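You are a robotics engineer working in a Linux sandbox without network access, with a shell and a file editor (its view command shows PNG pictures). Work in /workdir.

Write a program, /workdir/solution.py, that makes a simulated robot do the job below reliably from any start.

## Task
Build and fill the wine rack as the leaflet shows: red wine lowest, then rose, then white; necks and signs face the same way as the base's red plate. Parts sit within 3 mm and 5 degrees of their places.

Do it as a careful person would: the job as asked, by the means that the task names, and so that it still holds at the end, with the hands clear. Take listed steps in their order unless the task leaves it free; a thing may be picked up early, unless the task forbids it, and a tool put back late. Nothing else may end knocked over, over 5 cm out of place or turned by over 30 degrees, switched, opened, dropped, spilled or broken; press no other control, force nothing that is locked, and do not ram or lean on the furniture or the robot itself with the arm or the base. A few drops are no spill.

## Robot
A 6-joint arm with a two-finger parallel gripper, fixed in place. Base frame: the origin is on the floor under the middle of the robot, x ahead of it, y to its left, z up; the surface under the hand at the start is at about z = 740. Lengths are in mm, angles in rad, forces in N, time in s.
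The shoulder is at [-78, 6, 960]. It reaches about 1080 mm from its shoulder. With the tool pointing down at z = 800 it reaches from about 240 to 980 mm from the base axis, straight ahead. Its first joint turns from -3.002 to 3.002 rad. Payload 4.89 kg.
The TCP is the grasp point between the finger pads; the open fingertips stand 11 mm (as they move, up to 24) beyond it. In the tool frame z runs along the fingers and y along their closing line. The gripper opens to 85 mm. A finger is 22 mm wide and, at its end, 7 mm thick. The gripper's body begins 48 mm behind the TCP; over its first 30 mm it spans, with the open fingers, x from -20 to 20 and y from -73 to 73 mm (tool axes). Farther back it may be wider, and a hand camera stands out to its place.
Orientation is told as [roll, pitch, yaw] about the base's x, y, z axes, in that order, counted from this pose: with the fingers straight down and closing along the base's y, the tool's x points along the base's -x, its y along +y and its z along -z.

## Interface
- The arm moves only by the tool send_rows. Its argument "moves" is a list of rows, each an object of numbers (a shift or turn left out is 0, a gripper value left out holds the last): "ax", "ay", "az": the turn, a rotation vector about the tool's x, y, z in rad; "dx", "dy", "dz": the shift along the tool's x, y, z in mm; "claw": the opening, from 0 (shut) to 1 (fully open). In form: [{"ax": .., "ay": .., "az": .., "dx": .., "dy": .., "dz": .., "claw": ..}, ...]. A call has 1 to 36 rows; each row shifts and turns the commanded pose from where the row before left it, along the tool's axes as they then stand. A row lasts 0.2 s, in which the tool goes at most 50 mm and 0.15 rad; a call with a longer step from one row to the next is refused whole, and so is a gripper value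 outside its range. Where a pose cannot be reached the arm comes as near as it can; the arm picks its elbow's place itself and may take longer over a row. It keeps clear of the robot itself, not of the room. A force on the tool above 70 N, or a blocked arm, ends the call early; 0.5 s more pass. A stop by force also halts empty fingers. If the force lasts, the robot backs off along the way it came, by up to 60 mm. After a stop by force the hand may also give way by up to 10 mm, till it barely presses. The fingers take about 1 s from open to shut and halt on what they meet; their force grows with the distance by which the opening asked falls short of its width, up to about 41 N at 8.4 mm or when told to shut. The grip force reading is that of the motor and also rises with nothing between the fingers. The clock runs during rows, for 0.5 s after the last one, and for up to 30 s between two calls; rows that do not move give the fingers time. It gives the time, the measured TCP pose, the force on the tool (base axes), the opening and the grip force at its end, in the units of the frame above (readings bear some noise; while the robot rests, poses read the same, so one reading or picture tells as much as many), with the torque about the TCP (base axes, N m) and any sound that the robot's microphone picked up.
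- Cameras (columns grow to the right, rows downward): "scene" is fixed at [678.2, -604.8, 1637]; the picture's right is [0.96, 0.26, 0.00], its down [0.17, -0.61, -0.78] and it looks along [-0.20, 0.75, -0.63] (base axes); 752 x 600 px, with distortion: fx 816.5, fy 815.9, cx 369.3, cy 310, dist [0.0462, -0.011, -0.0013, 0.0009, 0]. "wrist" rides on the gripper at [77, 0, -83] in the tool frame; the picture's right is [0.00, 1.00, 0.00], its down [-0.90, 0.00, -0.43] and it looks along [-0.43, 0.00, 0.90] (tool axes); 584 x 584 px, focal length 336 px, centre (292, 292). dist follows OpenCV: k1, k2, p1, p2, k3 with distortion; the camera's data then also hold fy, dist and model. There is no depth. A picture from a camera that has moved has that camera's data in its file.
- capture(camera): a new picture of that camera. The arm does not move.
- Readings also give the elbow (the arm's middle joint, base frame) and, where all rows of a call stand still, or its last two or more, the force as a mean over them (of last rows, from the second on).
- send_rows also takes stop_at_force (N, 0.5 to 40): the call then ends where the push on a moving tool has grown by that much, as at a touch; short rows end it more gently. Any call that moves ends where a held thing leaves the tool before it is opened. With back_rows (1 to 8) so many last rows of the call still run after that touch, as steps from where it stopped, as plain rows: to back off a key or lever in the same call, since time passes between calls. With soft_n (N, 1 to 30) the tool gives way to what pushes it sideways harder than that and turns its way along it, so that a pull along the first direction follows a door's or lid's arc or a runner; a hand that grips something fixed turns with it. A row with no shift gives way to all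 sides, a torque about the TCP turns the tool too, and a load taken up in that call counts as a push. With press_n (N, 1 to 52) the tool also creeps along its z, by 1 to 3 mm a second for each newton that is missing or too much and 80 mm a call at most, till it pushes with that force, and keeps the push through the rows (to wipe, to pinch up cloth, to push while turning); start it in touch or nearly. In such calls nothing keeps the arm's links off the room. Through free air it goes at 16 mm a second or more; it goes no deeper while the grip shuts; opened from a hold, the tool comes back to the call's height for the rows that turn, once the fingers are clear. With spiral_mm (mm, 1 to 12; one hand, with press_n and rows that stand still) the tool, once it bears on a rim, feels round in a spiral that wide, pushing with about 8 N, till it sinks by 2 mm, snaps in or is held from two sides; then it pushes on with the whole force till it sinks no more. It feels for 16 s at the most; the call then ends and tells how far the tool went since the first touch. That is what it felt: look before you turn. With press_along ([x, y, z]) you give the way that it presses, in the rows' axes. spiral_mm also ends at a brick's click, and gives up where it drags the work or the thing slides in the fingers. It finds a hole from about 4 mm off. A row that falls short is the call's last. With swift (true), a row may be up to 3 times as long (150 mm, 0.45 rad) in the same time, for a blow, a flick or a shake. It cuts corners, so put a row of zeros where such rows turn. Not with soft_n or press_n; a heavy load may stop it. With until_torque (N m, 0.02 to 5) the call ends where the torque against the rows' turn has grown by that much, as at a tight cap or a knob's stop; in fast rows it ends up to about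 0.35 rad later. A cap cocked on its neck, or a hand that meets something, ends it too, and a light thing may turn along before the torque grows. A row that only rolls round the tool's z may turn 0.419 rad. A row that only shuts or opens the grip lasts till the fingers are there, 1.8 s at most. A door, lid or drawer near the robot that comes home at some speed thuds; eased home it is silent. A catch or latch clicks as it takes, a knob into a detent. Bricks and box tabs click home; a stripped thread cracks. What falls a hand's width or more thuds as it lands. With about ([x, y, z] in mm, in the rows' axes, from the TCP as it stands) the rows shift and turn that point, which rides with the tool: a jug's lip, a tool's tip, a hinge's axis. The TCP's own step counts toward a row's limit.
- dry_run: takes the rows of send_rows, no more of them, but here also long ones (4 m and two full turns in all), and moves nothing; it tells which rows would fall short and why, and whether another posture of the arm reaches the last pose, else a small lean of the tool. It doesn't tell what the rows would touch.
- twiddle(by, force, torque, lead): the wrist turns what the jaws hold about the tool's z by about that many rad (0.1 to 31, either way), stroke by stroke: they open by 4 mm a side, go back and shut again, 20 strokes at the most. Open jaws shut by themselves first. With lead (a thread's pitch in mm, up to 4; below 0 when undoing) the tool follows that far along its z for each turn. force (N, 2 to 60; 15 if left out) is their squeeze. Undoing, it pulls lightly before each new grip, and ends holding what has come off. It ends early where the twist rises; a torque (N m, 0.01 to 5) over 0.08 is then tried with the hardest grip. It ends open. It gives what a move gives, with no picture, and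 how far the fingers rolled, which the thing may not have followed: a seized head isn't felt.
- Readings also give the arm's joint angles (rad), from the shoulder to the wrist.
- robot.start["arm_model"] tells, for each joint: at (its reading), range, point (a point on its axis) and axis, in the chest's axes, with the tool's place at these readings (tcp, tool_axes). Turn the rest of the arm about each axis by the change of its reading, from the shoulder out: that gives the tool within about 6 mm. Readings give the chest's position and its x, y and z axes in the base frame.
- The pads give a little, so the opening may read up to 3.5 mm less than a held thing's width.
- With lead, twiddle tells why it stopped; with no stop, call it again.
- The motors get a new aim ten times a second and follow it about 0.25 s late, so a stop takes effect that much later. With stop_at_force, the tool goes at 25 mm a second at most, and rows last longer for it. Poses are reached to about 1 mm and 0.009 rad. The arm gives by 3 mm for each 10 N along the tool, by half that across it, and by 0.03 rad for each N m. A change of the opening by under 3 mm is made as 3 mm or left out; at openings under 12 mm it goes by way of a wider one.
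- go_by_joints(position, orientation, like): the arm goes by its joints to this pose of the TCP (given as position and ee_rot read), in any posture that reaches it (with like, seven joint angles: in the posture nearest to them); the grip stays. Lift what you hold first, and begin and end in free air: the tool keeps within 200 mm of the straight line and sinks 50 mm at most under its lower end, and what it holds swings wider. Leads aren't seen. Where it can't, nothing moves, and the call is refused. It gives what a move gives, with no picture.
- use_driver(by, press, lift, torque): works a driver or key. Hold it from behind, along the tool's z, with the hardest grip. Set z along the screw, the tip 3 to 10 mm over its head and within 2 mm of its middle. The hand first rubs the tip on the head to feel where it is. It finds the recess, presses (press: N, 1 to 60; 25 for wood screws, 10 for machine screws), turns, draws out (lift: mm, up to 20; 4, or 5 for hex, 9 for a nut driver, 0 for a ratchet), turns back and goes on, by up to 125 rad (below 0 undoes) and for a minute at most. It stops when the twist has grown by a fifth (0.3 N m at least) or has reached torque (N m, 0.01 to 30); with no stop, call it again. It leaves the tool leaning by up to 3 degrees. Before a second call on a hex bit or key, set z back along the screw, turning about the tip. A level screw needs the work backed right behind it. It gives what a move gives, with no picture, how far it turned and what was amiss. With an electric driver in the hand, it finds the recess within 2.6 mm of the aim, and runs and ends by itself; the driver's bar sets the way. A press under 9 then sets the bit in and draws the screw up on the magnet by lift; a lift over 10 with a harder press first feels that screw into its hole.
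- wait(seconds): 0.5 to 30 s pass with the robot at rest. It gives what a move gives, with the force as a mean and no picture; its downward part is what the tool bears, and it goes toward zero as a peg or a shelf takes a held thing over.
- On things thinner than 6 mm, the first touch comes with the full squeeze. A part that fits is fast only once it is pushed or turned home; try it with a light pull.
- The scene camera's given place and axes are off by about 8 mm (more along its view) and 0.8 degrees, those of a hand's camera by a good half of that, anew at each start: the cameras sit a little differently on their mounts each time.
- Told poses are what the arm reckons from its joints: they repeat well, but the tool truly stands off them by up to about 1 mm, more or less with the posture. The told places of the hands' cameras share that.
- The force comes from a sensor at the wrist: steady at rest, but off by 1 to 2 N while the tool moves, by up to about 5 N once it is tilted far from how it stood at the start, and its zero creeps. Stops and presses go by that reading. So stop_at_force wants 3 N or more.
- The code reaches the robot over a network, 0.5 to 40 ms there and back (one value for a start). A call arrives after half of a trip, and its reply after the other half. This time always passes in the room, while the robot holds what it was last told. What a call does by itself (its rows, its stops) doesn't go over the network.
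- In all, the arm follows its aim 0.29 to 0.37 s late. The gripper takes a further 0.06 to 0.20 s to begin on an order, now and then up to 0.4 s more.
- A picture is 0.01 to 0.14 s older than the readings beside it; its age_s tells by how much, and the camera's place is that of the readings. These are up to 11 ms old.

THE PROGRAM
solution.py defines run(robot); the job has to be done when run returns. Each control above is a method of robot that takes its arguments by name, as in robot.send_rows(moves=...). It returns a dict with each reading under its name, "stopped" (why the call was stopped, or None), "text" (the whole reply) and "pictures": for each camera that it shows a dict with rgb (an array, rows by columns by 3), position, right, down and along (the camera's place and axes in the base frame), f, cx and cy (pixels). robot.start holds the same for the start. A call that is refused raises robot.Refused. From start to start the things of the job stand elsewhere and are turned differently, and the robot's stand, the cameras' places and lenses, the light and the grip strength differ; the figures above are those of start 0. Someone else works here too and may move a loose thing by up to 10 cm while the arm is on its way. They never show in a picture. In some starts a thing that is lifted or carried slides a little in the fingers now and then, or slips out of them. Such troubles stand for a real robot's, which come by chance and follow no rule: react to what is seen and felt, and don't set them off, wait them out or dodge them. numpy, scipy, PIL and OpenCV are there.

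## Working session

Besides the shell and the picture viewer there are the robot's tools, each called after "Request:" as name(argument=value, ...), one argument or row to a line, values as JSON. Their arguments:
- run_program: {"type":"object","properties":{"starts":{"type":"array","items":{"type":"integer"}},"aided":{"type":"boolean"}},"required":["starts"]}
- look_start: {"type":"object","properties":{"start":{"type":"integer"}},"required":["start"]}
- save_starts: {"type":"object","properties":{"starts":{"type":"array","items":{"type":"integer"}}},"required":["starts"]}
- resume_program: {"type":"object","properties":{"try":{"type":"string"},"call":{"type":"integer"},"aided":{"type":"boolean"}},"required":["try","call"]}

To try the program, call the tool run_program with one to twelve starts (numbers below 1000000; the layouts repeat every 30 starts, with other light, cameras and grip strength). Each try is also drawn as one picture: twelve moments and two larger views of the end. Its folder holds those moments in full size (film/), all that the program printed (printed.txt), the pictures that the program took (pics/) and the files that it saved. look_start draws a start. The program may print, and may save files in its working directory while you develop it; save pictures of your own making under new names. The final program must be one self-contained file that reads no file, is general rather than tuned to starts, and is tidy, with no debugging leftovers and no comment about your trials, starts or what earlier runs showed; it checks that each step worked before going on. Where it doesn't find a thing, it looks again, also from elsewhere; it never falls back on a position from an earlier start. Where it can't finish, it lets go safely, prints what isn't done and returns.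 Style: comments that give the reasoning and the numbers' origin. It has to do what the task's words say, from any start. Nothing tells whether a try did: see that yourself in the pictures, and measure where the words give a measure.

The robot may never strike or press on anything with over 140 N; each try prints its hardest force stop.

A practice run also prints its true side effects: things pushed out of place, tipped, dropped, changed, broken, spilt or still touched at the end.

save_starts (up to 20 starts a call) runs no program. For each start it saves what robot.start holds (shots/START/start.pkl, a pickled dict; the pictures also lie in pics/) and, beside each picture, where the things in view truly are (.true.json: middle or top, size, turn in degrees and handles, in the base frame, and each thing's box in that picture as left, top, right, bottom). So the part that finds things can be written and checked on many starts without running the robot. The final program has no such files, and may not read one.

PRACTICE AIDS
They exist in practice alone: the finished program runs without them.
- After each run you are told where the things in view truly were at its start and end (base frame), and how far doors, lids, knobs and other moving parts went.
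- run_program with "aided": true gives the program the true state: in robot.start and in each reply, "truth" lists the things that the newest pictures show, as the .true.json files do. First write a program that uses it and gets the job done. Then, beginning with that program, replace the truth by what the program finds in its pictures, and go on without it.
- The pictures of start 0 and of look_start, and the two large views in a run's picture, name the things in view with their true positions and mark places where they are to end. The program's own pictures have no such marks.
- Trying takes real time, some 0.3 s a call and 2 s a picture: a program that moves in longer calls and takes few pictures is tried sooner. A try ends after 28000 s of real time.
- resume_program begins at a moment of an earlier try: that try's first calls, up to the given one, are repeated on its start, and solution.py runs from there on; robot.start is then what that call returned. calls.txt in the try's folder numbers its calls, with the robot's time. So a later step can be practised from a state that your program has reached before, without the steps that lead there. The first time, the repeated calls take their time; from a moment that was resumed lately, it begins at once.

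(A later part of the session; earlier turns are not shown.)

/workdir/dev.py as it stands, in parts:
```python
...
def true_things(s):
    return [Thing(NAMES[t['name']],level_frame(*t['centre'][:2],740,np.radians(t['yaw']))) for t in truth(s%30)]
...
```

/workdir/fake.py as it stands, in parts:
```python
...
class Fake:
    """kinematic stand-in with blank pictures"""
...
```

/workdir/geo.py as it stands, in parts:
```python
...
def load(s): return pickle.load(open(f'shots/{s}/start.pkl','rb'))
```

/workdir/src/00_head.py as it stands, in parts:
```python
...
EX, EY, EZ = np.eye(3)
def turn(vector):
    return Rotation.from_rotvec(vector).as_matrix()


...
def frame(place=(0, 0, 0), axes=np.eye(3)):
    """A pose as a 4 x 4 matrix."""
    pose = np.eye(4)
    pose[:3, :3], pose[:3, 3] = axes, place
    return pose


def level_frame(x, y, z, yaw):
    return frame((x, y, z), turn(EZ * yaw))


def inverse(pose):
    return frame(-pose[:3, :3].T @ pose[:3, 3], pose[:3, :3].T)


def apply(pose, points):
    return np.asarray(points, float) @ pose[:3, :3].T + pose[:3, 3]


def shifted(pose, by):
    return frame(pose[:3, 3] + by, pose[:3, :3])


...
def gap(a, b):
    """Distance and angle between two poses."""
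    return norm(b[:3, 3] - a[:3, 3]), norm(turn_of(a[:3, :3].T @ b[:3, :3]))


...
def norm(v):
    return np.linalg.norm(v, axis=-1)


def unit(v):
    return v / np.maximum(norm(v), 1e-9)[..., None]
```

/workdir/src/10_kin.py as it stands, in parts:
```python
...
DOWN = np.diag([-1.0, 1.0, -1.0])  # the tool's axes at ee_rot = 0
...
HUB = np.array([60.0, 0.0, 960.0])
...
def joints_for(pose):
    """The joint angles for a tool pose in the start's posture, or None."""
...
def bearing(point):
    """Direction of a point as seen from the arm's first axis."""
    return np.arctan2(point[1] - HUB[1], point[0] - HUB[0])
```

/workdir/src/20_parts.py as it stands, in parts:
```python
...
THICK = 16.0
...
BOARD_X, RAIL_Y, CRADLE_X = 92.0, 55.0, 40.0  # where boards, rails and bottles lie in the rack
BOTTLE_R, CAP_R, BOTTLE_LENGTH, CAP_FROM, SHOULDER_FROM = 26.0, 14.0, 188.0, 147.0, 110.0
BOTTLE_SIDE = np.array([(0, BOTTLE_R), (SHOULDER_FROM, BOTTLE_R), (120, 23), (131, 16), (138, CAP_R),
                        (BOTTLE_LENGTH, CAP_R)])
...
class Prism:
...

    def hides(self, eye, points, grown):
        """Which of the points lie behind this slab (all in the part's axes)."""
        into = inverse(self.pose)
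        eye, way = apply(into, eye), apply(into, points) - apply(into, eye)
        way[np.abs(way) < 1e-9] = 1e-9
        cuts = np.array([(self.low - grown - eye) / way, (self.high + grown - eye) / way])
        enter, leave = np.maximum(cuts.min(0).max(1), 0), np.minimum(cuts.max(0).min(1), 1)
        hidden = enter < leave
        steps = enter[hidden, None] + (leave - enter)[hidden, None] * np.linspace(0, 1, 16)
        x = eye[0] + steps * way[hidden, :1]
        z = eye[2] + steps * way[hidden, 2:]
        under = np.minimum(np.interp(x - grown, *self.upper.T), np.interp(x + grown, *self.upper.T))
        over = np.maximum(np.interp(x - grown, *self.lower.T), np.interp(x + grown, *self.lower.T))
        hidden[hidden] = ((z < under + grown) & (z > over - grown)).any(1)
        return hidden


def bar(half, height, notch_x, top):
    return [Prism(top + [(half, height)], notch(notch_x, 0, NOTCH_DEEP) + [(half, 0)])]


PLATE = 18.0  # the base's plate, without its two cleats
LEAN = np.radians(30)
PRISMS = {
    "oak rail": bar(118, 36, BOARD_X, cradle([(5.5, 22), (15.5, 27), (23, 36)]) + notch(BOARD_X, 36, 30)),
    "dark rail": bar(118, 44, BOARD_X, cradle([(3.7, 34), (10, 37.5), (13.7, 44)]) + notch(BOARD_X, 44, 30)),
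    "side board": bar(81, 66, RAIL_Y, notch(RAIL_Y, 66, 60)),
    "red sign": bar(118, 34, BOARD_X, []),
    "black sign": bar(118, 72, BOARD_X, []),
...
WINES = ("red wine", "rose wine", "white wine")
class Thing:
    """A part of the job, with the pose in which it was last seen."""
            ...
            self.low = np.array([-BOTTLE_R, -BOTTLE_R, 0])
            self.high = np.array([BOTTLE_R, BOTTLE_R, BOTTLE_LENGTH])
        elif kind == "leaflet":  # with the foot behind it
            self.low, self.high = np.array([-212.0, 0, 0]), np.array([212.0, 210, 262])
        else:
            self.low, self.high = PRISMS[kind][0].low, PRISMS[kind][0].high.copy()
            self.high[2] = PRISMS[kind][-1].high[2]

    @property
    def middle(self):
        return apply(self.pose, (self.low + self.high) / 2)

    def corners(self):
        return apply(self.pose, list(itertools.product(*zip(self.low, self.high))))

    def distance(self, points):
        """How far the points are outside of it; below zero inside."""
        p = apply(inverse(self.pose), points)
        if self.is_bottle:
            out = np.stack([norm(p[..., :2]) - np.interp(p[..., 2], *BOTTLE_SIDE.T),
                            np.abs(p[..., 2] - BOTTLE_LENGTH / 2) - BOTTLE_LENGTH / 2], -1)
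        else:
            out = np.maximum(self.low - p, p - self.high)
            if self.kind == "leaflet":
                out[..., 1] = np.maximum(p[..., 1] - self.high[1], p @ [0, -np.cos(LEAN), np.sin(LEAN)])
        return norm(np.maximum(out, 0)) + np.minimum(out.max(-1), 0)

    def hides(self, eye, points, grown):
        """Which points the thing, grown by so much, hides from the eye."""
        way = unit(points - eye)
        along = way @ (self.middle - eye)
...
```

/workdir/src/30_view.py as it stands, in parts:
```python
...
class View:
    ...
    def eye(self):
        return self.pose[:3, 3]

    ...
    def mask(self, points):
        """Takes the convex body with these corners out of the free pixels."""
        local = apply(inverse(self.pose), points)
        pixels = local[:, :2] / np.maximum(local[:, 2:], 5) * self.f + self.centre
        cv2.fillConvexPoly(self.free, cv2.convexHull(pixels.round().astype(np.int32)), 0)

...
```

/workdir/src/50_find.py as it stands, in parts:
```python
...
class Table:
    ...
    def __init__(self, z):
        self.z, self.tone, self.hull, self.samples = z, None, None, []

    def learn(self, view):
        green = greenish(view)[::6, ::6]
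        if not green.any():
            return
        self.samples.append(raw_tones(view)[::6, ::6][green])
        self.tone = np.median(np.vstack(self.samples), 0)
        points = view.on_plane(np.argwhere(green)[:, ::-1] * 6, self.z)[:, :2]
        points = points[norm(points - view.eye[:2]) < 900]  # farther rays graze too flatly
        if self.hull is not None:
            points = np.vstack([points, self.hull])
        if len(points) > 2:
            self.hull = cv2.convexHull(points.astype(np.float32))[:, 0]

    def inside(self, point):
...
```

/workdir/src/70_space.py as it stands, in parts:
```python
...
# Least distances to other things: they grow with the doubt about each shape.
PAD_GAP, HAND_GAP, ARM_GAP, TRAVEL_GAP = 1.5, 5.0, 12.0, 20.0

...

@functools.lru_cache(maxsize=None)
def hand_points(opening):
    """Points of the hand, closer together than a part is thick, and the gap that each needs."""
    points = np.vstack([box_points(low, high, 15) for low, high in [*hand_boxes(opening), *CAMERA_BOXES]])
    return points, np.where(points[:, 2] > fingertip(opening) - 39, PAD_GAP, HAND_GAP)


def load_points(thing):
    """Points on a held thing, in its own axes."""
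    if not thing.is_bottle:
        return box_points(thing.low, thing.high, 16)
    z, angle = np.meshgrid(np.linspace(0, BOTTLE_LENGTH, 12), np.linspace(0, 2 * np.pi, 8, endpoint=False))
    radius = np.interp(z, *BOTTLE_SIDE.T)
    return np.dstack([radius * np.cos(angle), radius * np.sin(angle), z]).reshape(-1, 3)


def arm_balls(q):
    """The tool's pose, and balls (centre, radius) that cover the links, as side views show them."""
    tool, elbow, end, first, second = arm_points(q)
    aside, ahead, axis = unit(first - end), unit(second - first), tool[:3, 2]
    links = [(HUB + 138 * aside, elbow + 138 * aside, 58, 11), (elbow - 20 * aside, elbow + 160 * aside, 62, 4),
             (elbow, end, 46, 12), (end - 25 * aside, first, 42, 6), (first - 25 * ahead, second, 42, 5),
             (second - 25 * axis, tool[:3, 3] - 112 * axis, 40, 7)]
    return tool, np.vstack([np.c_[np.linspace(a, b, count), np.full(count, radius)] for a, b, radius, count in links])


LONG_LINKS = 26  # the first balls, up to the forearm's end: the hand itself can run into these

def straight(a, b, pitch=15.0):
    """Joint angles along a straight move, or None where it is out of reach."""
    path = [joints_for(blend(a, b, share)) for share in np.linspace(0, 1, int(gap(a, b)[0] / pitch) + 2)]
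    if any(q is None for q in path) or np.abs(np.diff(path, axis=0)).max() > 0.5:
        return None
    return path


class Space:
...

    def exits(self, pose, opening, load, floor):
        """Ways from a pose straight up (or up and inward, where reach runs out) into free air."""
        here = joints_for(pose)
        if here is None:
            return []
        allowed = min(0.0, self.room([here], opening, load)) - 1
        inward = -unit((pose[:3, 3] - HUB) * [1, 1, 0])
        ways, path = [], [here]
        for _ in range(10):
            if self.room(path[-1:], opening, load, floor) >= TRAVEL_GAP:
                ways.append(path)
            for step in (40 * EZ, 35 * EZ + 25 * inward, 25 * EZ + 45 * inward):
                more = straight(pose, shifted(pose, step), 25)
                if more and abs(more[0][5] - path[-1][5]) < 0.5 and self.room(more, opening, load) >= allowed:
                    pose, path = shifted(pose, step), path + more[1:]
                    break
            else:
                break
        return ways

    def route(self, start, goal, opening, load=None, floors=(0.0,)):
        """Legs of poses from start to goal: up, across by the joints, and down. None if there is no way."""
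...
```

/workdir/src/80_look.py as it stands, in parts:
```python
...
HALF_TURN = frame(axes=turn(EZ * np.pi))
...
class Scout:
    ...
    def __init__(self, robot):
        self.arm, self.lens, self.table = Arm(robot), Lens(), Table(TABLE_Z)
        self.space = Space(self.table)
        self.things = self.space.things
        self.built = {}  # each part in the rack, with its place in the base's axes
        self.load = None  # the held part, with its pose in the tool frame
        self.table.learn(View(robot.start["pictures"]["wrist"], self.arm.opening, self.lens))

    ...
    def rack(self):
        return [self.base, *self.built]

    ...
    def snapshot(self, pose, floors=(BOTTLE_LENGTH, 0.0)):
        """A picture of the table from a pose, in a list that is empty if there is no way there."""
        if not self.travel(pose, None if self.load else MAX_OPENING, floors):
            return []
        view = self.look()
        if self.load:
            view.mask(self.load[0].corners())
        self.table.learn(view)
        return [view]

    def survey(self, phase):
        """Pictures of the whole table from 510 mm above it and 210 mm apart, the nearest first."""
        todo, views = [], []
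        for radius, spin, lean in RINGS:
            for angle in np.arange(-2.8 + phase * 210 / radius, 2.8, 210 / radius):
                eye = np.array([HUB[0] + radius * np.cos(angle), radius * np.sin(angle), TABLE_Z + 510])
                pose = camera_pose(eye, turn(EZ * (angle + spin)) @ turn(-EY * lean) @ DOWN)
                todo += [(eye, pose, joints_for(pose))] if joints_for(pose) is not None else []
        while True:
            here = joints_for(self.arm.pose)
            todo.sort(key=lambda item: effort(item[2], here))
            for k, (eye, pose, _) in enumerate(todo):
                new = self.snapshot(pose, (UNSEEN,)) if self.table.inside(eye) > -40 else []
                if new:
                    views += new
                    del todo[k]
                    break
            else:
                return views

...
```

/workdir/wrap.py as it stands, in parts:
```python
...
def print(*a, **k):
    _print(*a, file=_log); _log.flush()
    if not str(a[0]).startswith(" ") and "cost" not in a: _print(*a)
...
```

```bash
cd /workdir && python - <<'E'
s=open('src/00_head.py').read()
s=s.replace("    return Rotation.from_rotvec(vector).as_matrix()","    return cv2.Rodrigues(np.asarray(vector, float))[0]")
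s=s.replace("    return np.linalg.norm(v, axis=-1)","    return np.sqrt(np.einsum(\"...i,...i\", v, v))")
open('src/00_head.py','w').write(s)

s=open('src/20_parts.py').read()
a=s.index('    def distance(self, points):'); b=s.index('    def hides(self, eye, points, grown):\n        """Which points the thing')
s=s[:a]+'''    def distance(self, points):
        """How far the points are outside of it (notches and cradles count as filled); below zero inside."""
        p = apply(inverse(self.pose), points)
        if self.is_bottle:
            beyond = [np.stack([norm(p[..., :2]) - np.interp(p[..., 2], *BOTTLE_SIDE.T),
                                np.abs(p[..., 2] - BOTTLE_LENGTH / 2) - BOTTLE_LENGTH / 2], -1)]
        elif self.kind == "leaflet":
            beyond = [np.maximum(self.low - p, p - self.high)]
            beyond[0][..., 1] = np.maximum(p[..., 1] - self.high[1], p @ [0, -np.cos(LEAN), np.sin(LEAN)])
        else:
            local = [(prism, apply(inverse(prism.pose), p)) for prism in PRISMS[self.kind]]
            beyond = [np.maximum(prism.low - q, q - prism.high) for prism, q in local]
        return np.min([norm(np.maximum(out, 0)) + np.minimum(out.max(-1), 0) for out in beyond], 0)

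'''+s[b:]
s=s.replace('''    def corners(self):''','''    @property
    def upright(self):
        return self.pose[2, 2] > 0.7

    def corners(self):''')
open('src/20_parts.py','w').write(s)

s=open('src/70_space.py').read()
s=s.replace("1.5, 5.0, 12.0, 20.0","1.5, 4.0, 10.0, 20.0")
s=s.replace("138 * aside, 58, 11)","138 * aside, 54, 11)").replace("(elbow, end, 46, 12)","(elbow, end, 43, 12)")
s=s.replace('''def load_points(thing):
    """Points on a held thing, in its own axes."""
    if not thing.is_bottle:
''','''@functools.lru_cache(maxsize=None)
def load_points(kind):
    """Points on a held thing, in its own axes."""
    thing = Thing(kind, np.eye(4))
    if not thing.is_bottle:
''')
a=s.index('def straight('); b=s.index('    def exits(')
s=s[:a]+'''def straight(pose, by, pitch=22.0):
    """Joint angles along a straight shift, or None where it is out of reach."""
    path = []
    for share in np.linspace(0, 1, int(norm(by) / pitch) + 2):
        q = joints_for(shifted(pose, share * by))
        if q is None or (path and np.abs(q - path[-1]).max() > 0.5):
            return None
        path.append(q)
    return path


class Sweep:
    """The room that hand, arm and load take along a path of joint angles.

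    `load` is a held thing with its pose in the tool frame. Distances are told
    beyond the gaps above, and only up to FAR.
    """
    FAR = 25.0

    def __init__(self, path, opening, load=None):
        tools, self.balls = map(np.array, zip(*map(arm_balls, path)))
        local, gaps = hand_points(round(opening))
        if load is not None:
            held = apply(load[1], load_points(load[0].kind))
            local, gaps = np.vstack([local, held]), np.r_[gaps, np.zeros(len(held))]
        self.hand = local @ tools[:, :3, :3].transpose(0, 2, 1) + tools[:, None, :3, 3]
        self.points = np.concatenate([self.hand, self.balls[..., :3]], 1).reshape(-1, 3)
        self.gaps = np.tile(np.r_[gaps, self.balls[0, :, 3] + ARM_GAP], len(path))
        self.lowest = self.points[:, 2] - self.gaps

    def to_room(self, table):
        """Distance to the table, the walls and the arm's own long links."""
        links = self.balls[:, None, :LONG_LINKS]
        own = (norm(self.hand[:, ::13, None] - links[..., :3]) - links[..., 3]).min() - ARM_GAP
        inward, offsets = table.fence
        walls = ((self.points[:, :2] @ inward.T - offsets).min(1) - self.gaps).min() + 30  # they stand 50 mm off or more
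        return min(self.FAR, own, walls, self.lowest.min() - table.z)

    def to(self, thing):
        middle, size = thing.middle, (thing.high - thing.low) / 2
        near = self.lowest < middle[2] + np.abs(thing.pose[2, :3]) @ size + self.FAR
        points, gaps = self.points[near], self.gaps[near]
        near = norm(points - middle) - gaps < norm(size) + self.FAR
        return min(self.FAR, (thing.distance(points[near]) - gaps[near]).min()) if near.any() else self.FAR


class Space:
    """Ways for the arm past what stands on the table."""

    def __init__(self, table, things):
        self.table, self.things = table, things

    def room(self, path, opening, load=None, floor=0.0):
        """The least distance to anything; the hand and its load also keep `floor` above the table."""
        sweep = Sweep(path, opening, load)
        least = min(sweep.to_room(self.table), sweep.hand[..., 2].min() - self.table.z - floor)
        return min([least] + [sweep.to(thing) for thing in self.things])

'''+s[b:]
s=s.replace("more = straight(pose, shifted(pose, step), 25)\n                if more and abs(more[0][5] - path[-1][5]) < 0.5 and","more = straight(pose, step)\n                if more and")
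open('src/70_space.py','w').write(s)

s=open('src/50_find.py').read()
s=s.replace("        self.z, self.tone, self.hull, self.samples = z, None, None, []","        self.z, self.tone, self.samples = z, None, []\n        self.outline(np.empty((0, 2)))")
s=s.replace('''        if self.hull is not None:
            points = np.vstack([points, self.hull])
        if len(points) > 2:
            self.hull = cv2.convexHull(points.astype(np.float32))[:, 0]
''','''        self.outline(np.vstack([points, self.hull]))

    def outline(self, points):
        """Sets the outline, and a fence of half-planes round it and the robot's place: walls may stand beyond."""
        self.hull = cv2.convexHull(points.astype(np.float32))[:, 0] if len(points) else points
        angles = np.linspace(0, 2 * np.pi, 12, endpoint=False)
        ring = HUB[:2] + 480 * np.c_[np.cos(angles), np.sin(angles)]
        corners = cv2.approxPolyDP(cv2.convexHull(np.vstack([ring, self.hull]).astype(np.float32)), 8, True)[:, 0]
        inward = unit(np.roll(corners, -1, 0) - corners)[:, ::-1] * [-1, 1]
        inward *= np.sign(np.sum(inward * (HUB[:2] - corners), 1))[:, None]
        self.fence = inward, np.sum(inward * corners, 1)
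''')
open('src/50_find.py','w').write(s)

s=open('src/80_look.py').read()
s=s.replace("""        self.space = Space(self.table)
        self.things = self.space.things
""","""        self.things = []
        self.space = Space(self.table, self.things)
""")
s=s.replace("""            view.mask(self.load[0].corners())
        self.table.learn(view)
""","""            view.mask(self.load[0].corners())
""")
s=s.replace("""                    views += new
                    del todo[k]""","""                    views += new
                    self.table.learn(new[0])
                    del todo[k]""")
open('src/80_look.py','w').write(s)
E
cat > src/85_plan.py <<'E'
# ---------------------------------------------------------------- the leaflet

LEVEL_PITCH, RAIL_Z, BOARD_Z, BOTTLE_Z = 78.0, 24.0, 48.0, 72.0  # from the notches' and cradles' depths
BOTTLE_FOOT_Y = 102.0  # measured in the leaflet's drawing from above


def leaflet_steps(base):
    """The kinds of part in their order, each with its place in the base's axes (front is -y).

    Of two like parts the farther goes first, so that the hand need not reach over the other.
    """
    far = 1.0 if base.pose[:3, 0] @ (base.middle - HUB) > 0 else -1.0
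    steps = []
    for level, wine in enumerate(WINES):
        z = level * LEVEL_PITCH
        steps += [("oak rail", level_frame(0, RAIL_Y, z + RAIL_Z, 0)),
                  ("dark rail", level_frame(0, -RAIL_Y, z + RAIL_Z, 0))]
        steps += [(wine, frame((side * CRADLE_X, BOTTLE_FOOT_Y, z + BOTTLE_Z), turn(EX * np.pi / 2)))
                  for side in (far, -far)]
        steps += [("side board", level_frame(side * BOARD_X, 0, z + BOARD_Z, np.pi / 2)) for side in (far, -far)]
    top = len(WINES) * LEVEL_PITCH + RAIL_Z
    return steps + [("black sign", level_frame(0, RAIL_Y, top, 0)), ("red sign", level_frame(0, -RAIL_Y, top, 0))]


# ---------------------------------------------------------------- grasps

BACK = 85.0  # the empty hand comes in from this far along its fingers
LEAVE = 45.0  # and draws back this far after letting go
HOVER = 34.0  # a part is measured this high over its place; the deepest joint overlaps by 20 mm
# The tool's pose in the part's axes as the hand comes in, and once the pads have squared the part.
Grasp = collections.namedtuple("Grasp", "cost pose held opening width")


def pinch(cost, centre, axes, opening, width, roll=0.0):
    """A grasp with the pads' working middle, 12 mm beyond the TCP, at this point."""
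    rolled = turn(EX * roll) @ axes
    return Grasp(cost, frame(centre - 12 * rolled[:, 2], rolled), frame(centre - 12 * axes[:, 2], axes), opening, width)


def bar_grasps(thing):
    """Across the thickness, from above, with the camera toward -x: it sees about 95 mm along a held bar."""
    if "sign" in thing.kind:  # a sign has no notch on top, so its end must show
        places = [(-30, 0), (-48, 1), (-66, 3), (48, 6)][:3]
    elif thing.kind == "side board":
        places = [(0, 0), (-25, 1), (12, 1)]
    else:  # a rail is full height only between its cradles and beside its notches
        places = [(0, 0), (-70, 4)]
    # Beyond the reach of the upright hand it leans over the bar, which then tips into the pads.
    styles = [(10, 29, 0, 0), (4, 23, 0, 2.5)] + [
        (7, (THICK + 24 * np.sin(roll)) / np.cos(roll) + 9, side * roll, 4 + 10 * roll)
        for roll in np.radians([12, 22, 32, 40]) for side in (-1, 1)]
    for (x, extra), lean, (deep, opening, roll, odd) in itertools.product(
            places, np.radians([0, 15, -15, 30, -30, 45, -45]), styles):
        if roll == 0 or abs(lean) < 0.3:
            grasp = pinch(extra + odd + 4 * abs(lean), np.array([x, 0, thing.high[2] - deep]),
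                          turn(EY * lean) @ DOWN, opening, THICK, roll)
            yield grasp
            if "sign" in thing.kind:
                yield grasp._replace(pose=HALF_TURN @ grasp.pose, held=HALF_TURN @ grasp.held)


def body_grasps():
    """Across a bottle's body near its centre of weight, at an angle to its axis.

    The steeper the angle, the higher the grasp must be for the palm to pass the shoulder.
    The camera is on the side where the bottle slants away from it.
    """
    for angle, z, cost in [(90, 80, 0), (76, 84, 0.2), (62, 88, 0.4), (53, 96, 1.2), (45, 100, 2), (104, 76, 0.5), (118, 72, 1)]:
        for side in (0, 1):
            if angle <= 90 if side == 0 else angle >= 90:
                axes = turn(-EY * np.radians(angle)) @ DOWN @ turn(EZ * np.pi * side)
                yield pinch(cost, z * EZ + 9 * axes[:, 2], axes, 74, 2 * BOTTLE_R)


def cap_grasps():
    """Only to move a standing bottle, whose weight then hangs below the pads."""
    for angle in np.radians([0, 15, 30, 45]):
        yield pinch(3 * angle, 166 * EZ, turn(-EY * angle) @ DOWN, 50, 2 * CAP_R)


def cleat_grasps():
    """On a cleat of the base, with the fingertips 3 mm over its plate."""
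    for y, lean in itertools.product((0, 25, -25), np.radians([0, 20, -20])):
        for axes in (turn(EZ * yaw) @ turn(EY * lean) @ DOWN for yaw in (np.pi / 2, -np.pi / 2)):
            yield pinch(abs(y) / 25 + 4 * abs(lean), np.array([BOARD_X, y, PLATE + 15 + 10 * abs(lean)]), axes, 30, THICK)


def grasps(thing):
    found = body_grasps() if thing.is_bottle else cleat_grasps() if thing.kind == "base" else bar_grasps(thing)
    return sorted(found, key=lambda grasp: grasp.cost)


def alike(thing):
    """The turns about its own z that leave a part as it was."""
    if thing.is_bottle:
        return [frame(axes=turn(EZ * angle)) for angle in np.radians(np.arange(0, 360, 12))]
    return [np.eye(4)] if "sign" in thing.kind else [np.eye(4), HALF_TURN]


def backed(tool, by):
    return shifted(tool, -by * tool[:3, 2])


def release_opening(width):
    return width + 11


# ---------------------------------------------------------------- choosing the next move

# A stretch of a move: its cost, the loose things in its way, and the room that it needs.
Leg = collections.namedtuple("Leg", "cost blockers sweep")
NO_LEG = Leg(np.inf, [], None)
# A part's move to a goal pose; `place` is set if that is in the rack.
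Move = collections.namedtuple("Move", "cost part grasp goal place legs", defaults=(None,) * 4 + ((),))
NO_MOVE = Move(np.inf)
DETOUR = 9.0  # the cost of an extra move, on the scale on which a 15 degree lean costs 1


class Planner(Scout):
    """Chooses what to move next, by which grasp, and where to."""

    def __init__(self, robot):
        super().__init__(robot)
        self.shunned = []  # tool poses that were tried and failed
        self.in_reach = {}  # parts that the full rack leaves within reach, with the pose checked

    @property
    def fixed(self):
        return self.rack + [t for t in self.things if t.kind == "leaflet"]

    @property
    def loose(self):
        fixed = self.fixed
        return [t for t in self.things if t not in fixed]

    def leg(self, tool, back, opening, part, fixed, loose, margin=0.0):
        """The cost of coming to a tool pose along the fingers and leaving it upward, or the reverse."""
        if tool[2, 2] > 0.02 or any(gap(tool, other) < (8, 0) and gap(tool, other)[1] < 0.1 for other in self.shunned):
            return NO_LEG
        along = straight(tool, -back * tool[:3, 2])
        up = along and straight(tool, HOVER * EZ)
        if not up:
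            return NO_LEG
        path = along + up[1:]
        sweep = Sweep(path, opening)
        room = sweep.to_room(self.table)
        for thing in fixed:
            room = room if room < margin or thing is part else min(room, sweep.to(thing))
        if room < margin:
            return NO_LEG
        rooms = {thing: sweep.to(thing) for thing in loose if thing is not part}
        blockers = [thing for thing in rooms if rooms[thing] < 0]
        room = min([room] + [r for r in rooms.values() if r >= 0])
        return Leg(max(0, 9 - room) / 3 + max(map(strain, path)) + DETOUR * len(blockers), blockers, sweep)

    def best_put(self, part, goal, held, width, fixed, loose):
        """The best leg to set a part at the goal, and the turn of the part that it takes."""
        best = (NO_LEG, None)
        for spin in alike(part):
            tool = goal @ spin @ held
            level = 4 * abs(tool[2, 1])  # a level grip lets go evenly
            if level < best[0].cost:
                leg = self.leg(tool, LEAVE, release_opening(width), part, fixed, loose)
                if leg.cost + level < best[0].cost:
                    best = (leg._replace(cost=leg.cost + level), spin)
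        return best

    def best_pick(self, part, grasp, fixed, loose, margin=0.0):
        """The best leg to take a part by a grasp, and that grasp as turned for it."""
        best = (NO_LEG, None)
        for spin in alike(part):
            tool = part.pose @ spin @ grasp.pose
            level = 4 * abs(tool[2, 1]) * part.is_bottle
            if level < best[0].cost:
                leg = self.leg(tool, BACK, grasp.opening, part, fixed, loose, margin)
                if leg.cost + level < best[0].cost:
                    best = (leg._replace(cost=leg.cost + level), grasp._replace(pose=spin @ grasp.pose, held=spin @ grasp.held))
        return best

    def best_move(self, parts, goal, options, picks=None):
        """The cheapest move of one of the parts to the goal; `picks` keeps results for further goals."""
        best, fixed, loose, picks = NO_MOVE, self.fixed, self.loose, {} if picks is None else picks
        for (k, grasp), part in itertools.product(enumerate(options), parts):
            bias = grasp.cost + (2.0 if part in self.in_reach else 0.0)  # use up first what the rack would shut off
            if bias >= best.cost:
                continue
            if (k, part) not in picks:
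                picks[k, part] = self.best_pick(part, grasp, fixed, loose)
            pick, turned = picks[k, part]
            if bias + pick.cost < best.cost:
                put, _ = self.best_put(part, goal, grasp.held, grasp.width, fixed, loose)
                there = [t for t in loose if t is not part and t.distance(apply(goal, load_points(part.kind))).min() < 3]
                cost = bias + pick.cost + put.cost + DETOUR * len(there)
                if cost < best.cost:
                    best = Move(cost, part, turned, goal, None, (pick, put._replace(blockers=put.blockers + there)))
        return best

    def can_take(self, part, options, rack, margin=5.0):
        """Whether a part can be taken at all with the rack built so far."""
        fixed = rack + [t for t in self.things if t.kind == "leaflet"]
        return any(self.leg(part.pose @ spin @ grasp.pose, BACK, grasp.opening, part, fixed, [], margin).cost < 4
                   for grasp in options for spin in alike(part)[::2 if part.is_bottle else 1])

    def rack_after(self, steps):
        return self.rack + [Thing(kind, self.base.pose @ place) for kind, place in steps]

    def free_spots(self, part, lying):
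        """Poses on the table for a part, the roomiest and handiest first."""
        low, cell = self.table.hull.min(0), 10.0
        grid = np.dstack(np.meshgrid(*[np.arange(a, b, cell) for a, b in zip(low, self.table.hull.max(0))], indexing="ij"))
        points = np.dstack([grid, np.full(grid.shape[:2], self.table.z + 15)])
        inside = np.array([self.table.inside(p) for p in grid.reshape(-1, 2)]).reshape(grid.shape[:2])
        clear = np.min([inside - (40 if lying else 10)] + [t.distance(points) - (45 if t is self.base else 0)
                                                          for t in self.things if t is not part], 0)
        rest = frame((-BOTTLE_LENGTH / 2, 0, BOTTLE_R), turn(EY * np.pi / 2)) if lying else np.eye(4)
        yaws = [0.0] if part.is_bottle and not lying else np.radians(np.arange(0, 360 if lying or "sign" in part.kind else 180, 30))
        centres = grid[::3, ::3].reshape(-1, 2)
        reach = norm(centres - HUB[:2])
        scored = []
        for yaw in yaws:
            pose = level_frame(0, 0, self.table.z, yaw) @ rest
            cells = np.round((centres[:, None] + apply(pose, load_points(part.kind))[:, :2] - low) / cell).astype(int)
            room = clear[tuple(np.clip(cells, 0, np.array(clear.shape) - 1).transpose(2, 0, 1))].min(1)
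            score = np.where((room > 24) & (reach > 380) & (reach < 900), np.minimum(room, 90) - 0.15 * np.abs(reach - 620), -np.inf)
            for _ in range(12 if len(yaws) > 1 else 40):
                k = score.argmax()
                if score[k] > -np.inf:
                    scored.append((score[k], shifted(pose, [*centres[k], 0])))
                    score[norm(centres - centres[k]) < 65] = -np.inf
        return [pose for _, pose in sorted(scored, key=lambda item: -item[0])]

    def move_aside(self, part, options, good, lying=False):
        """A move of the part to a free spot of which `good` approves."""
        best, picks, tried = NO_MOVE, {}, 0
        for spot in self.free_spots(part, lying):
            move = self.best_move([part], spot, options, picks)
            if all(pick.cost == np.inf for pick, _ in picks.values()):
                break
            if move.cost < best.cost - 1 and good(Thing(part.kind, spot)):
                best = move
            tried += best.cost < np.inf
            if tried > 12 or (tried and not best.legs[1].blockers):
                break
        return best

    def stow(self, part, steps, sweeps=()):
        """A move of the part to where it is out of these sweeps' way and stays within reach."""
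        full = self.rack_after(steps)
        handy = [grasp for grasp in grasps(part) if grasp.cost < 2.5]

        def good(thing):
            return all(sweep.to(thing) > 10 for sweep in sweeps) and self.can_take(thing, handy, full, 10)

        by_cap = part.is_bottle and part.upright
        return self.move_aside(part, list(cap_grasps()) if by_cap else grasps(part), good, part.is_bottle and not by_cap)

    def bottle_detour(self, parts, goal, steps):
        """A standing bottle may not allow the grasp that its place needs: lay it down, or stand it elsewhere."""
        fixed, loose, options = self.fixed, self.loose, grasps(parts[0])
        finals = sorted(((grasp.cost + self.best_put(parts[0], goal, grasp.held, grasp.width, fixed, loose)[0].cost, grasp)
                         for grasp in options), key=lambda item: item[0])
        if finals[0][0] == np.inf:
            return NO_MOVE
        handy = [grasp for cost, grasp in finals if cost < finals[0][0] + 3]
        moves = [NO_MOVE]
        for part in [t for t in parts if t.upright]:
            others = [t for t in loose if t is not part]

            def takes(thing, among):
                return any(self.best_pick(thing, grasp, fixed + others, [], 3)[0].cost < 3 for grasp in among)

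            laid = self.move_aside(part, options, lambda thing: takes(thing, handy), lying=True)
            moves.append(laid._replace(cost=laid.cost + DETOUR + finals[0][0]))
            if laid.cost > DETOUR:
                stood = self.move_aside(part, list(cap_grasps()), lambda thing: takes(thing, options))
                moves.append(stood._replace(cost=stood.cost + 2 * DETOUR + finals[0][0]))
        return min(moves, key=lambda move: move.cost)

    def base_move(self, steps):
        """The shortest drag of the base that brings all its places within reach; None if they are."""
        base, loose = self.base, self.loose
        upper = [(Thing(kind, np.eye(4)), place) for kind, place in steps[-8:] if kind not in WINES]
        leaflet = [t for t in self.things if t.kind == "leaflet"]

        def serves(pose):
            return all(any(grasp.cost + self.best_put(part, pose @ place, grasp.held, grasp.width, leaflet, [])[0].cost < 5
                           for grasp in grasps(part) if grasp.cost < 4) for part, place in upper[::-1])

        if serves(base.pose):
            return None
        best = NO_MOVE
        for angle in bearing(base.middle) + np.pi + np.radians([0, 20, -20, 40, -40, 60, -60]):
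            way = np.array([np.cos(angle), np.sin(angle), 0])
            far = next((d for d in range(25, 351, 25) if serves(shifted(base.pose, d * way))), None)
            if far is None or min(map(self.table.inside, base.corners() + far * way)) < 20:
                continue
            track = Track(np.vstack([apply(base.pose, load_points("base")) + d * way for d in range(25, far + 1, 25)]))
            if any(track.to(t) < 0 for t in leaflet):
                continue
            blockers = [t for t in loose if track.to(t) < 0]
            goal = shifted(base.pose, far * way)
            for grasp in grasps(base):
                if far / 50 + DETOUR * len(blockers) + grasp.cost >= best.cost:
                    break
                pick, turned = self.best_pick(base, grasp, leaflet, loose)
                put = self.leg(goal @ turned.held, LEAVE, grasp.opening, base, leaflet, loose) if turned else NO_LEG
                cost = far / 50 + DETOUR * len(blockers) + grasp.cost + pick.cost + put.cost
                if cost < best.cost:
                    best = Move(cost, base, turned, goal, None, (pick, put, Leg(0, blockers, track)))
        return best

    def endangered(self, steps):
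        """A later part that the next step would put out of reach, if there is one."""
        for part in self.loose:
            if part in self.in_reach and gap(self.in_reach[part], part.pose)[0] < 5:
                continue
            self.in_reach.pop(part, None)
            options = (list(cap_grasps()) if part.is_bottle and part.upright else []) + grasps(part)
            last = max([k for k, step in enumerate(steps) if step[0] == part.kind], default=0)
            if self.can_take(part, options, self.rack_after(steps[:last])):
                self.in_reach[part] = part.pose
            elif (part.kind != steps[0][0] and not self.can_take(part, options, self.rack_after(steps[:1]))
                  and self.can_take(part, options, self.rack, 0)):
                yield part

    def next_move(self, steps):
        """The next move toward the first of these steps, which may be one that only prepares it."""
        kind, place = steps[0]
        move = None if self.built else self.base_move(steps)
        if move is None or move.cost == np.inf:
            early = (self.stow(part, steps) for part in list(self.endangered(steps)))
            move = next((move for move in early if move.cost < np.inf), None)
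        if move is None:
            goal = self.base.pose @ place
            parts = [t for t in self.loose if t.kind == kind]
            parts = [t for t in parts if self.base.distance(t.middle * [1, 1, 0] + self.base.middle * EZ) < 10] or parts
            move = self.best_move(parts, goal, grasps(parts[0]))._replace(place=place)
            if parts[0].is_bottle and move.cost > DETOUR + 2:
                move = min(move, self.bottle_detour(parts, goal, steps), key=lambda move: move.cost)
        sweeps = []
        for _ in range(4):
            blockers = [thing for leg in move.legs for thing in leg.blockers]
            if not blockers:
                return move
            sweeps += [leg.sweep for leg in move.legs]
            move = self.stow(blockers[0], steps, sweeps)
        return NO_MOVE


class Track:
    """The room that the base needs as it is dragged, with 10 mm to spare."""

    def __init__(self, points):
        self.points = points

    def to(self, thing):
        return thing.distance(self.points).min() - 10


E
cat > t10.py <<'E'
from fake import *
def setup(s):
    st=pickle.load(open(f'shots/{s%30}/start.pkl','rb')); b=Planner(Fake(st))
    T,hull,off=pickle.load(open(f'lay/{s}.pkl','rb')); b.things+=[Thing(k,p) for k,p in T]; b.table.outline(hull)
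    tb=[t for t in true_things(s) if t.kind=='base'][0]; b.base.pose=tb.pose
    return b
def ab(k): return ''.join(w[0] for w in k.split()) if k!='rose wine' else 'pw'
def sim(b):
    t0=time.time(); out=[]; steps=leaflet_steps(b.base); here=shifted(b.arm.pose,[0,0,1160-b.arm.pose[2,3]]); n=0
    while steps:
        if not any(t.kind==steps[0][0] for t in b.loose): steps=steps[1:]; continue
        m=b.next_move(steps); n+=1; tag=''
        if m.cost==np.inf or n>6:
            out.append(ab(steps[0][0])+'FAIL'); part=[t for t in b.loose if t.kind==steps[0][0]][0]; part.pose=b.base.pose@steps[0][1]; b.built[part]=steps[0][1]; steps=steps[1:]; n=0; continue
        part,g=m.part,m.grasp
        if not b.space.route(here,backed(part.pose@g.pose,BACK),g.opening,None,(188,0)): tag+='!way1'
        leg,sp=b.best_put(part,m.goal,g.held,g.width,b.fixed,b.loose)
        if part is b.base: sp=np.eye(4); tag+=f'({gap(part.pose,m.goal)[0]:.0f})'
        else:
            b.things.remove(part)
            if not b.space.route(shifted(part.pose@g.pose,HOVER*EZ),shifted(m.goal@sp@g.held,HOVER*EZ),g.width,(part,inverse(g.held)),(188,0)): tag+='!way2'
            b.things.append(part)
        here=backed(m.goal@sp@g.held,LEAVE); part.pose=m.goal@sp
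        if m.place is not None: b.built[part]=m.place; steps=steps[1:]; n=0; out.append(f'{ab(part.kind)}{m.cost:.0f}{tag}')
        else: out.append(f'[{ab(part.kind)}{"" if part.upright else "_"}{m.cost:.0f}{tag}]')
    return ' '.join(out)+f' {time.time()-t0:.0f}s'
if __name__=='__main__':
  for s in map(int,sys.argv[1:]):
    b=setup(s); print(s,round(norm(b.base.middle[:2]-HUB[:2])),sim(b),flush=True)
E
mv src/90_job.py old_90_job.txt
export OMP_NUM_THREADS=1 OPENBLAS_NUM_THREADS=1; (timeout 560 python t10.py 30 31 64 72 > /tmp/o1 2>&1 &  timeout 560 python t10.py 89 46 49 40 43 > /tmp/o2 2>&1; wait); cat /tmp/o1 /tmp/o2
```

```text
30 597 or2 dr2 rw3 rw6 sb2 sb2 or2 dr4 pw3 pw4 sb3 sb4 or3 dr2 ww3 ww4 sb3 sb2 bs2 rs3 6s
31 524 or2 dr2 rw3 rw4 sb2 sb3 or2 dr2 pw3 pw4 sb3 sb2 [dr7] or12 dr2 ww3 ww4!way1 sb3 sb2 bs2 rs2 7s
64 695 or3 dr2 rw10 [pw2] rw9 sb2 sb2 or2 dr3 pw9 pw8 sb2 sb2 [bs10] [dr7] or2 dr2 [rs0] ww9 ww9 sb3 sb2 bs2 rs2 21s
72 725 or2 dr2 rw7 [rw_14] rw3 sb2 sb2 or7 dr2 pw7 [pw_13] pw2 sb3 sb5 or2 dr2 ww7 [ww_13] ww0 sb2 sb2 bs16 rs2 9s
89 884 [rs0] [b2(125)] or2 dr2 rw3 rw5!way1 sb2 sb2 or2 dr3 pw3 pw4 sb2 sb2 or3 dr2 ww4 ww4 sb7 sb2 bs2 rs2 8s
46 652 or2 dr2 rw3 rw4 sb2 sb2 or4 dr3 pw3 pw4 sb2 sb3 or2 dr2 ww3 ww4 sb5 [rs10] [bs10] sb2 bs2 rs4 24s
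49 571 or2 dr2 rw9 rw7 sb2 sb2 or3 dr2 pw9 pw5 sb2 sb2 or4 dr2 ww9 ww5 sb2 sb2 bs2 rs3 6s
40 732 or2 dr2 rw3 rw7 sb2 sb3 or2 dr2 pw3 pw4!way1 sb4 sb2 or2 [bs2] dr2 ww3 ww4 sb4 sb2 bs2 rs10 6s
43 662 or2 dr6 rw7 rw6 sb2 sb2 or2 dr3 pw7 pw6 sb2 sb2 or2 dr9 ww7 ww6 [rs5] sb2 sb2 bs2 rs2 17s
```

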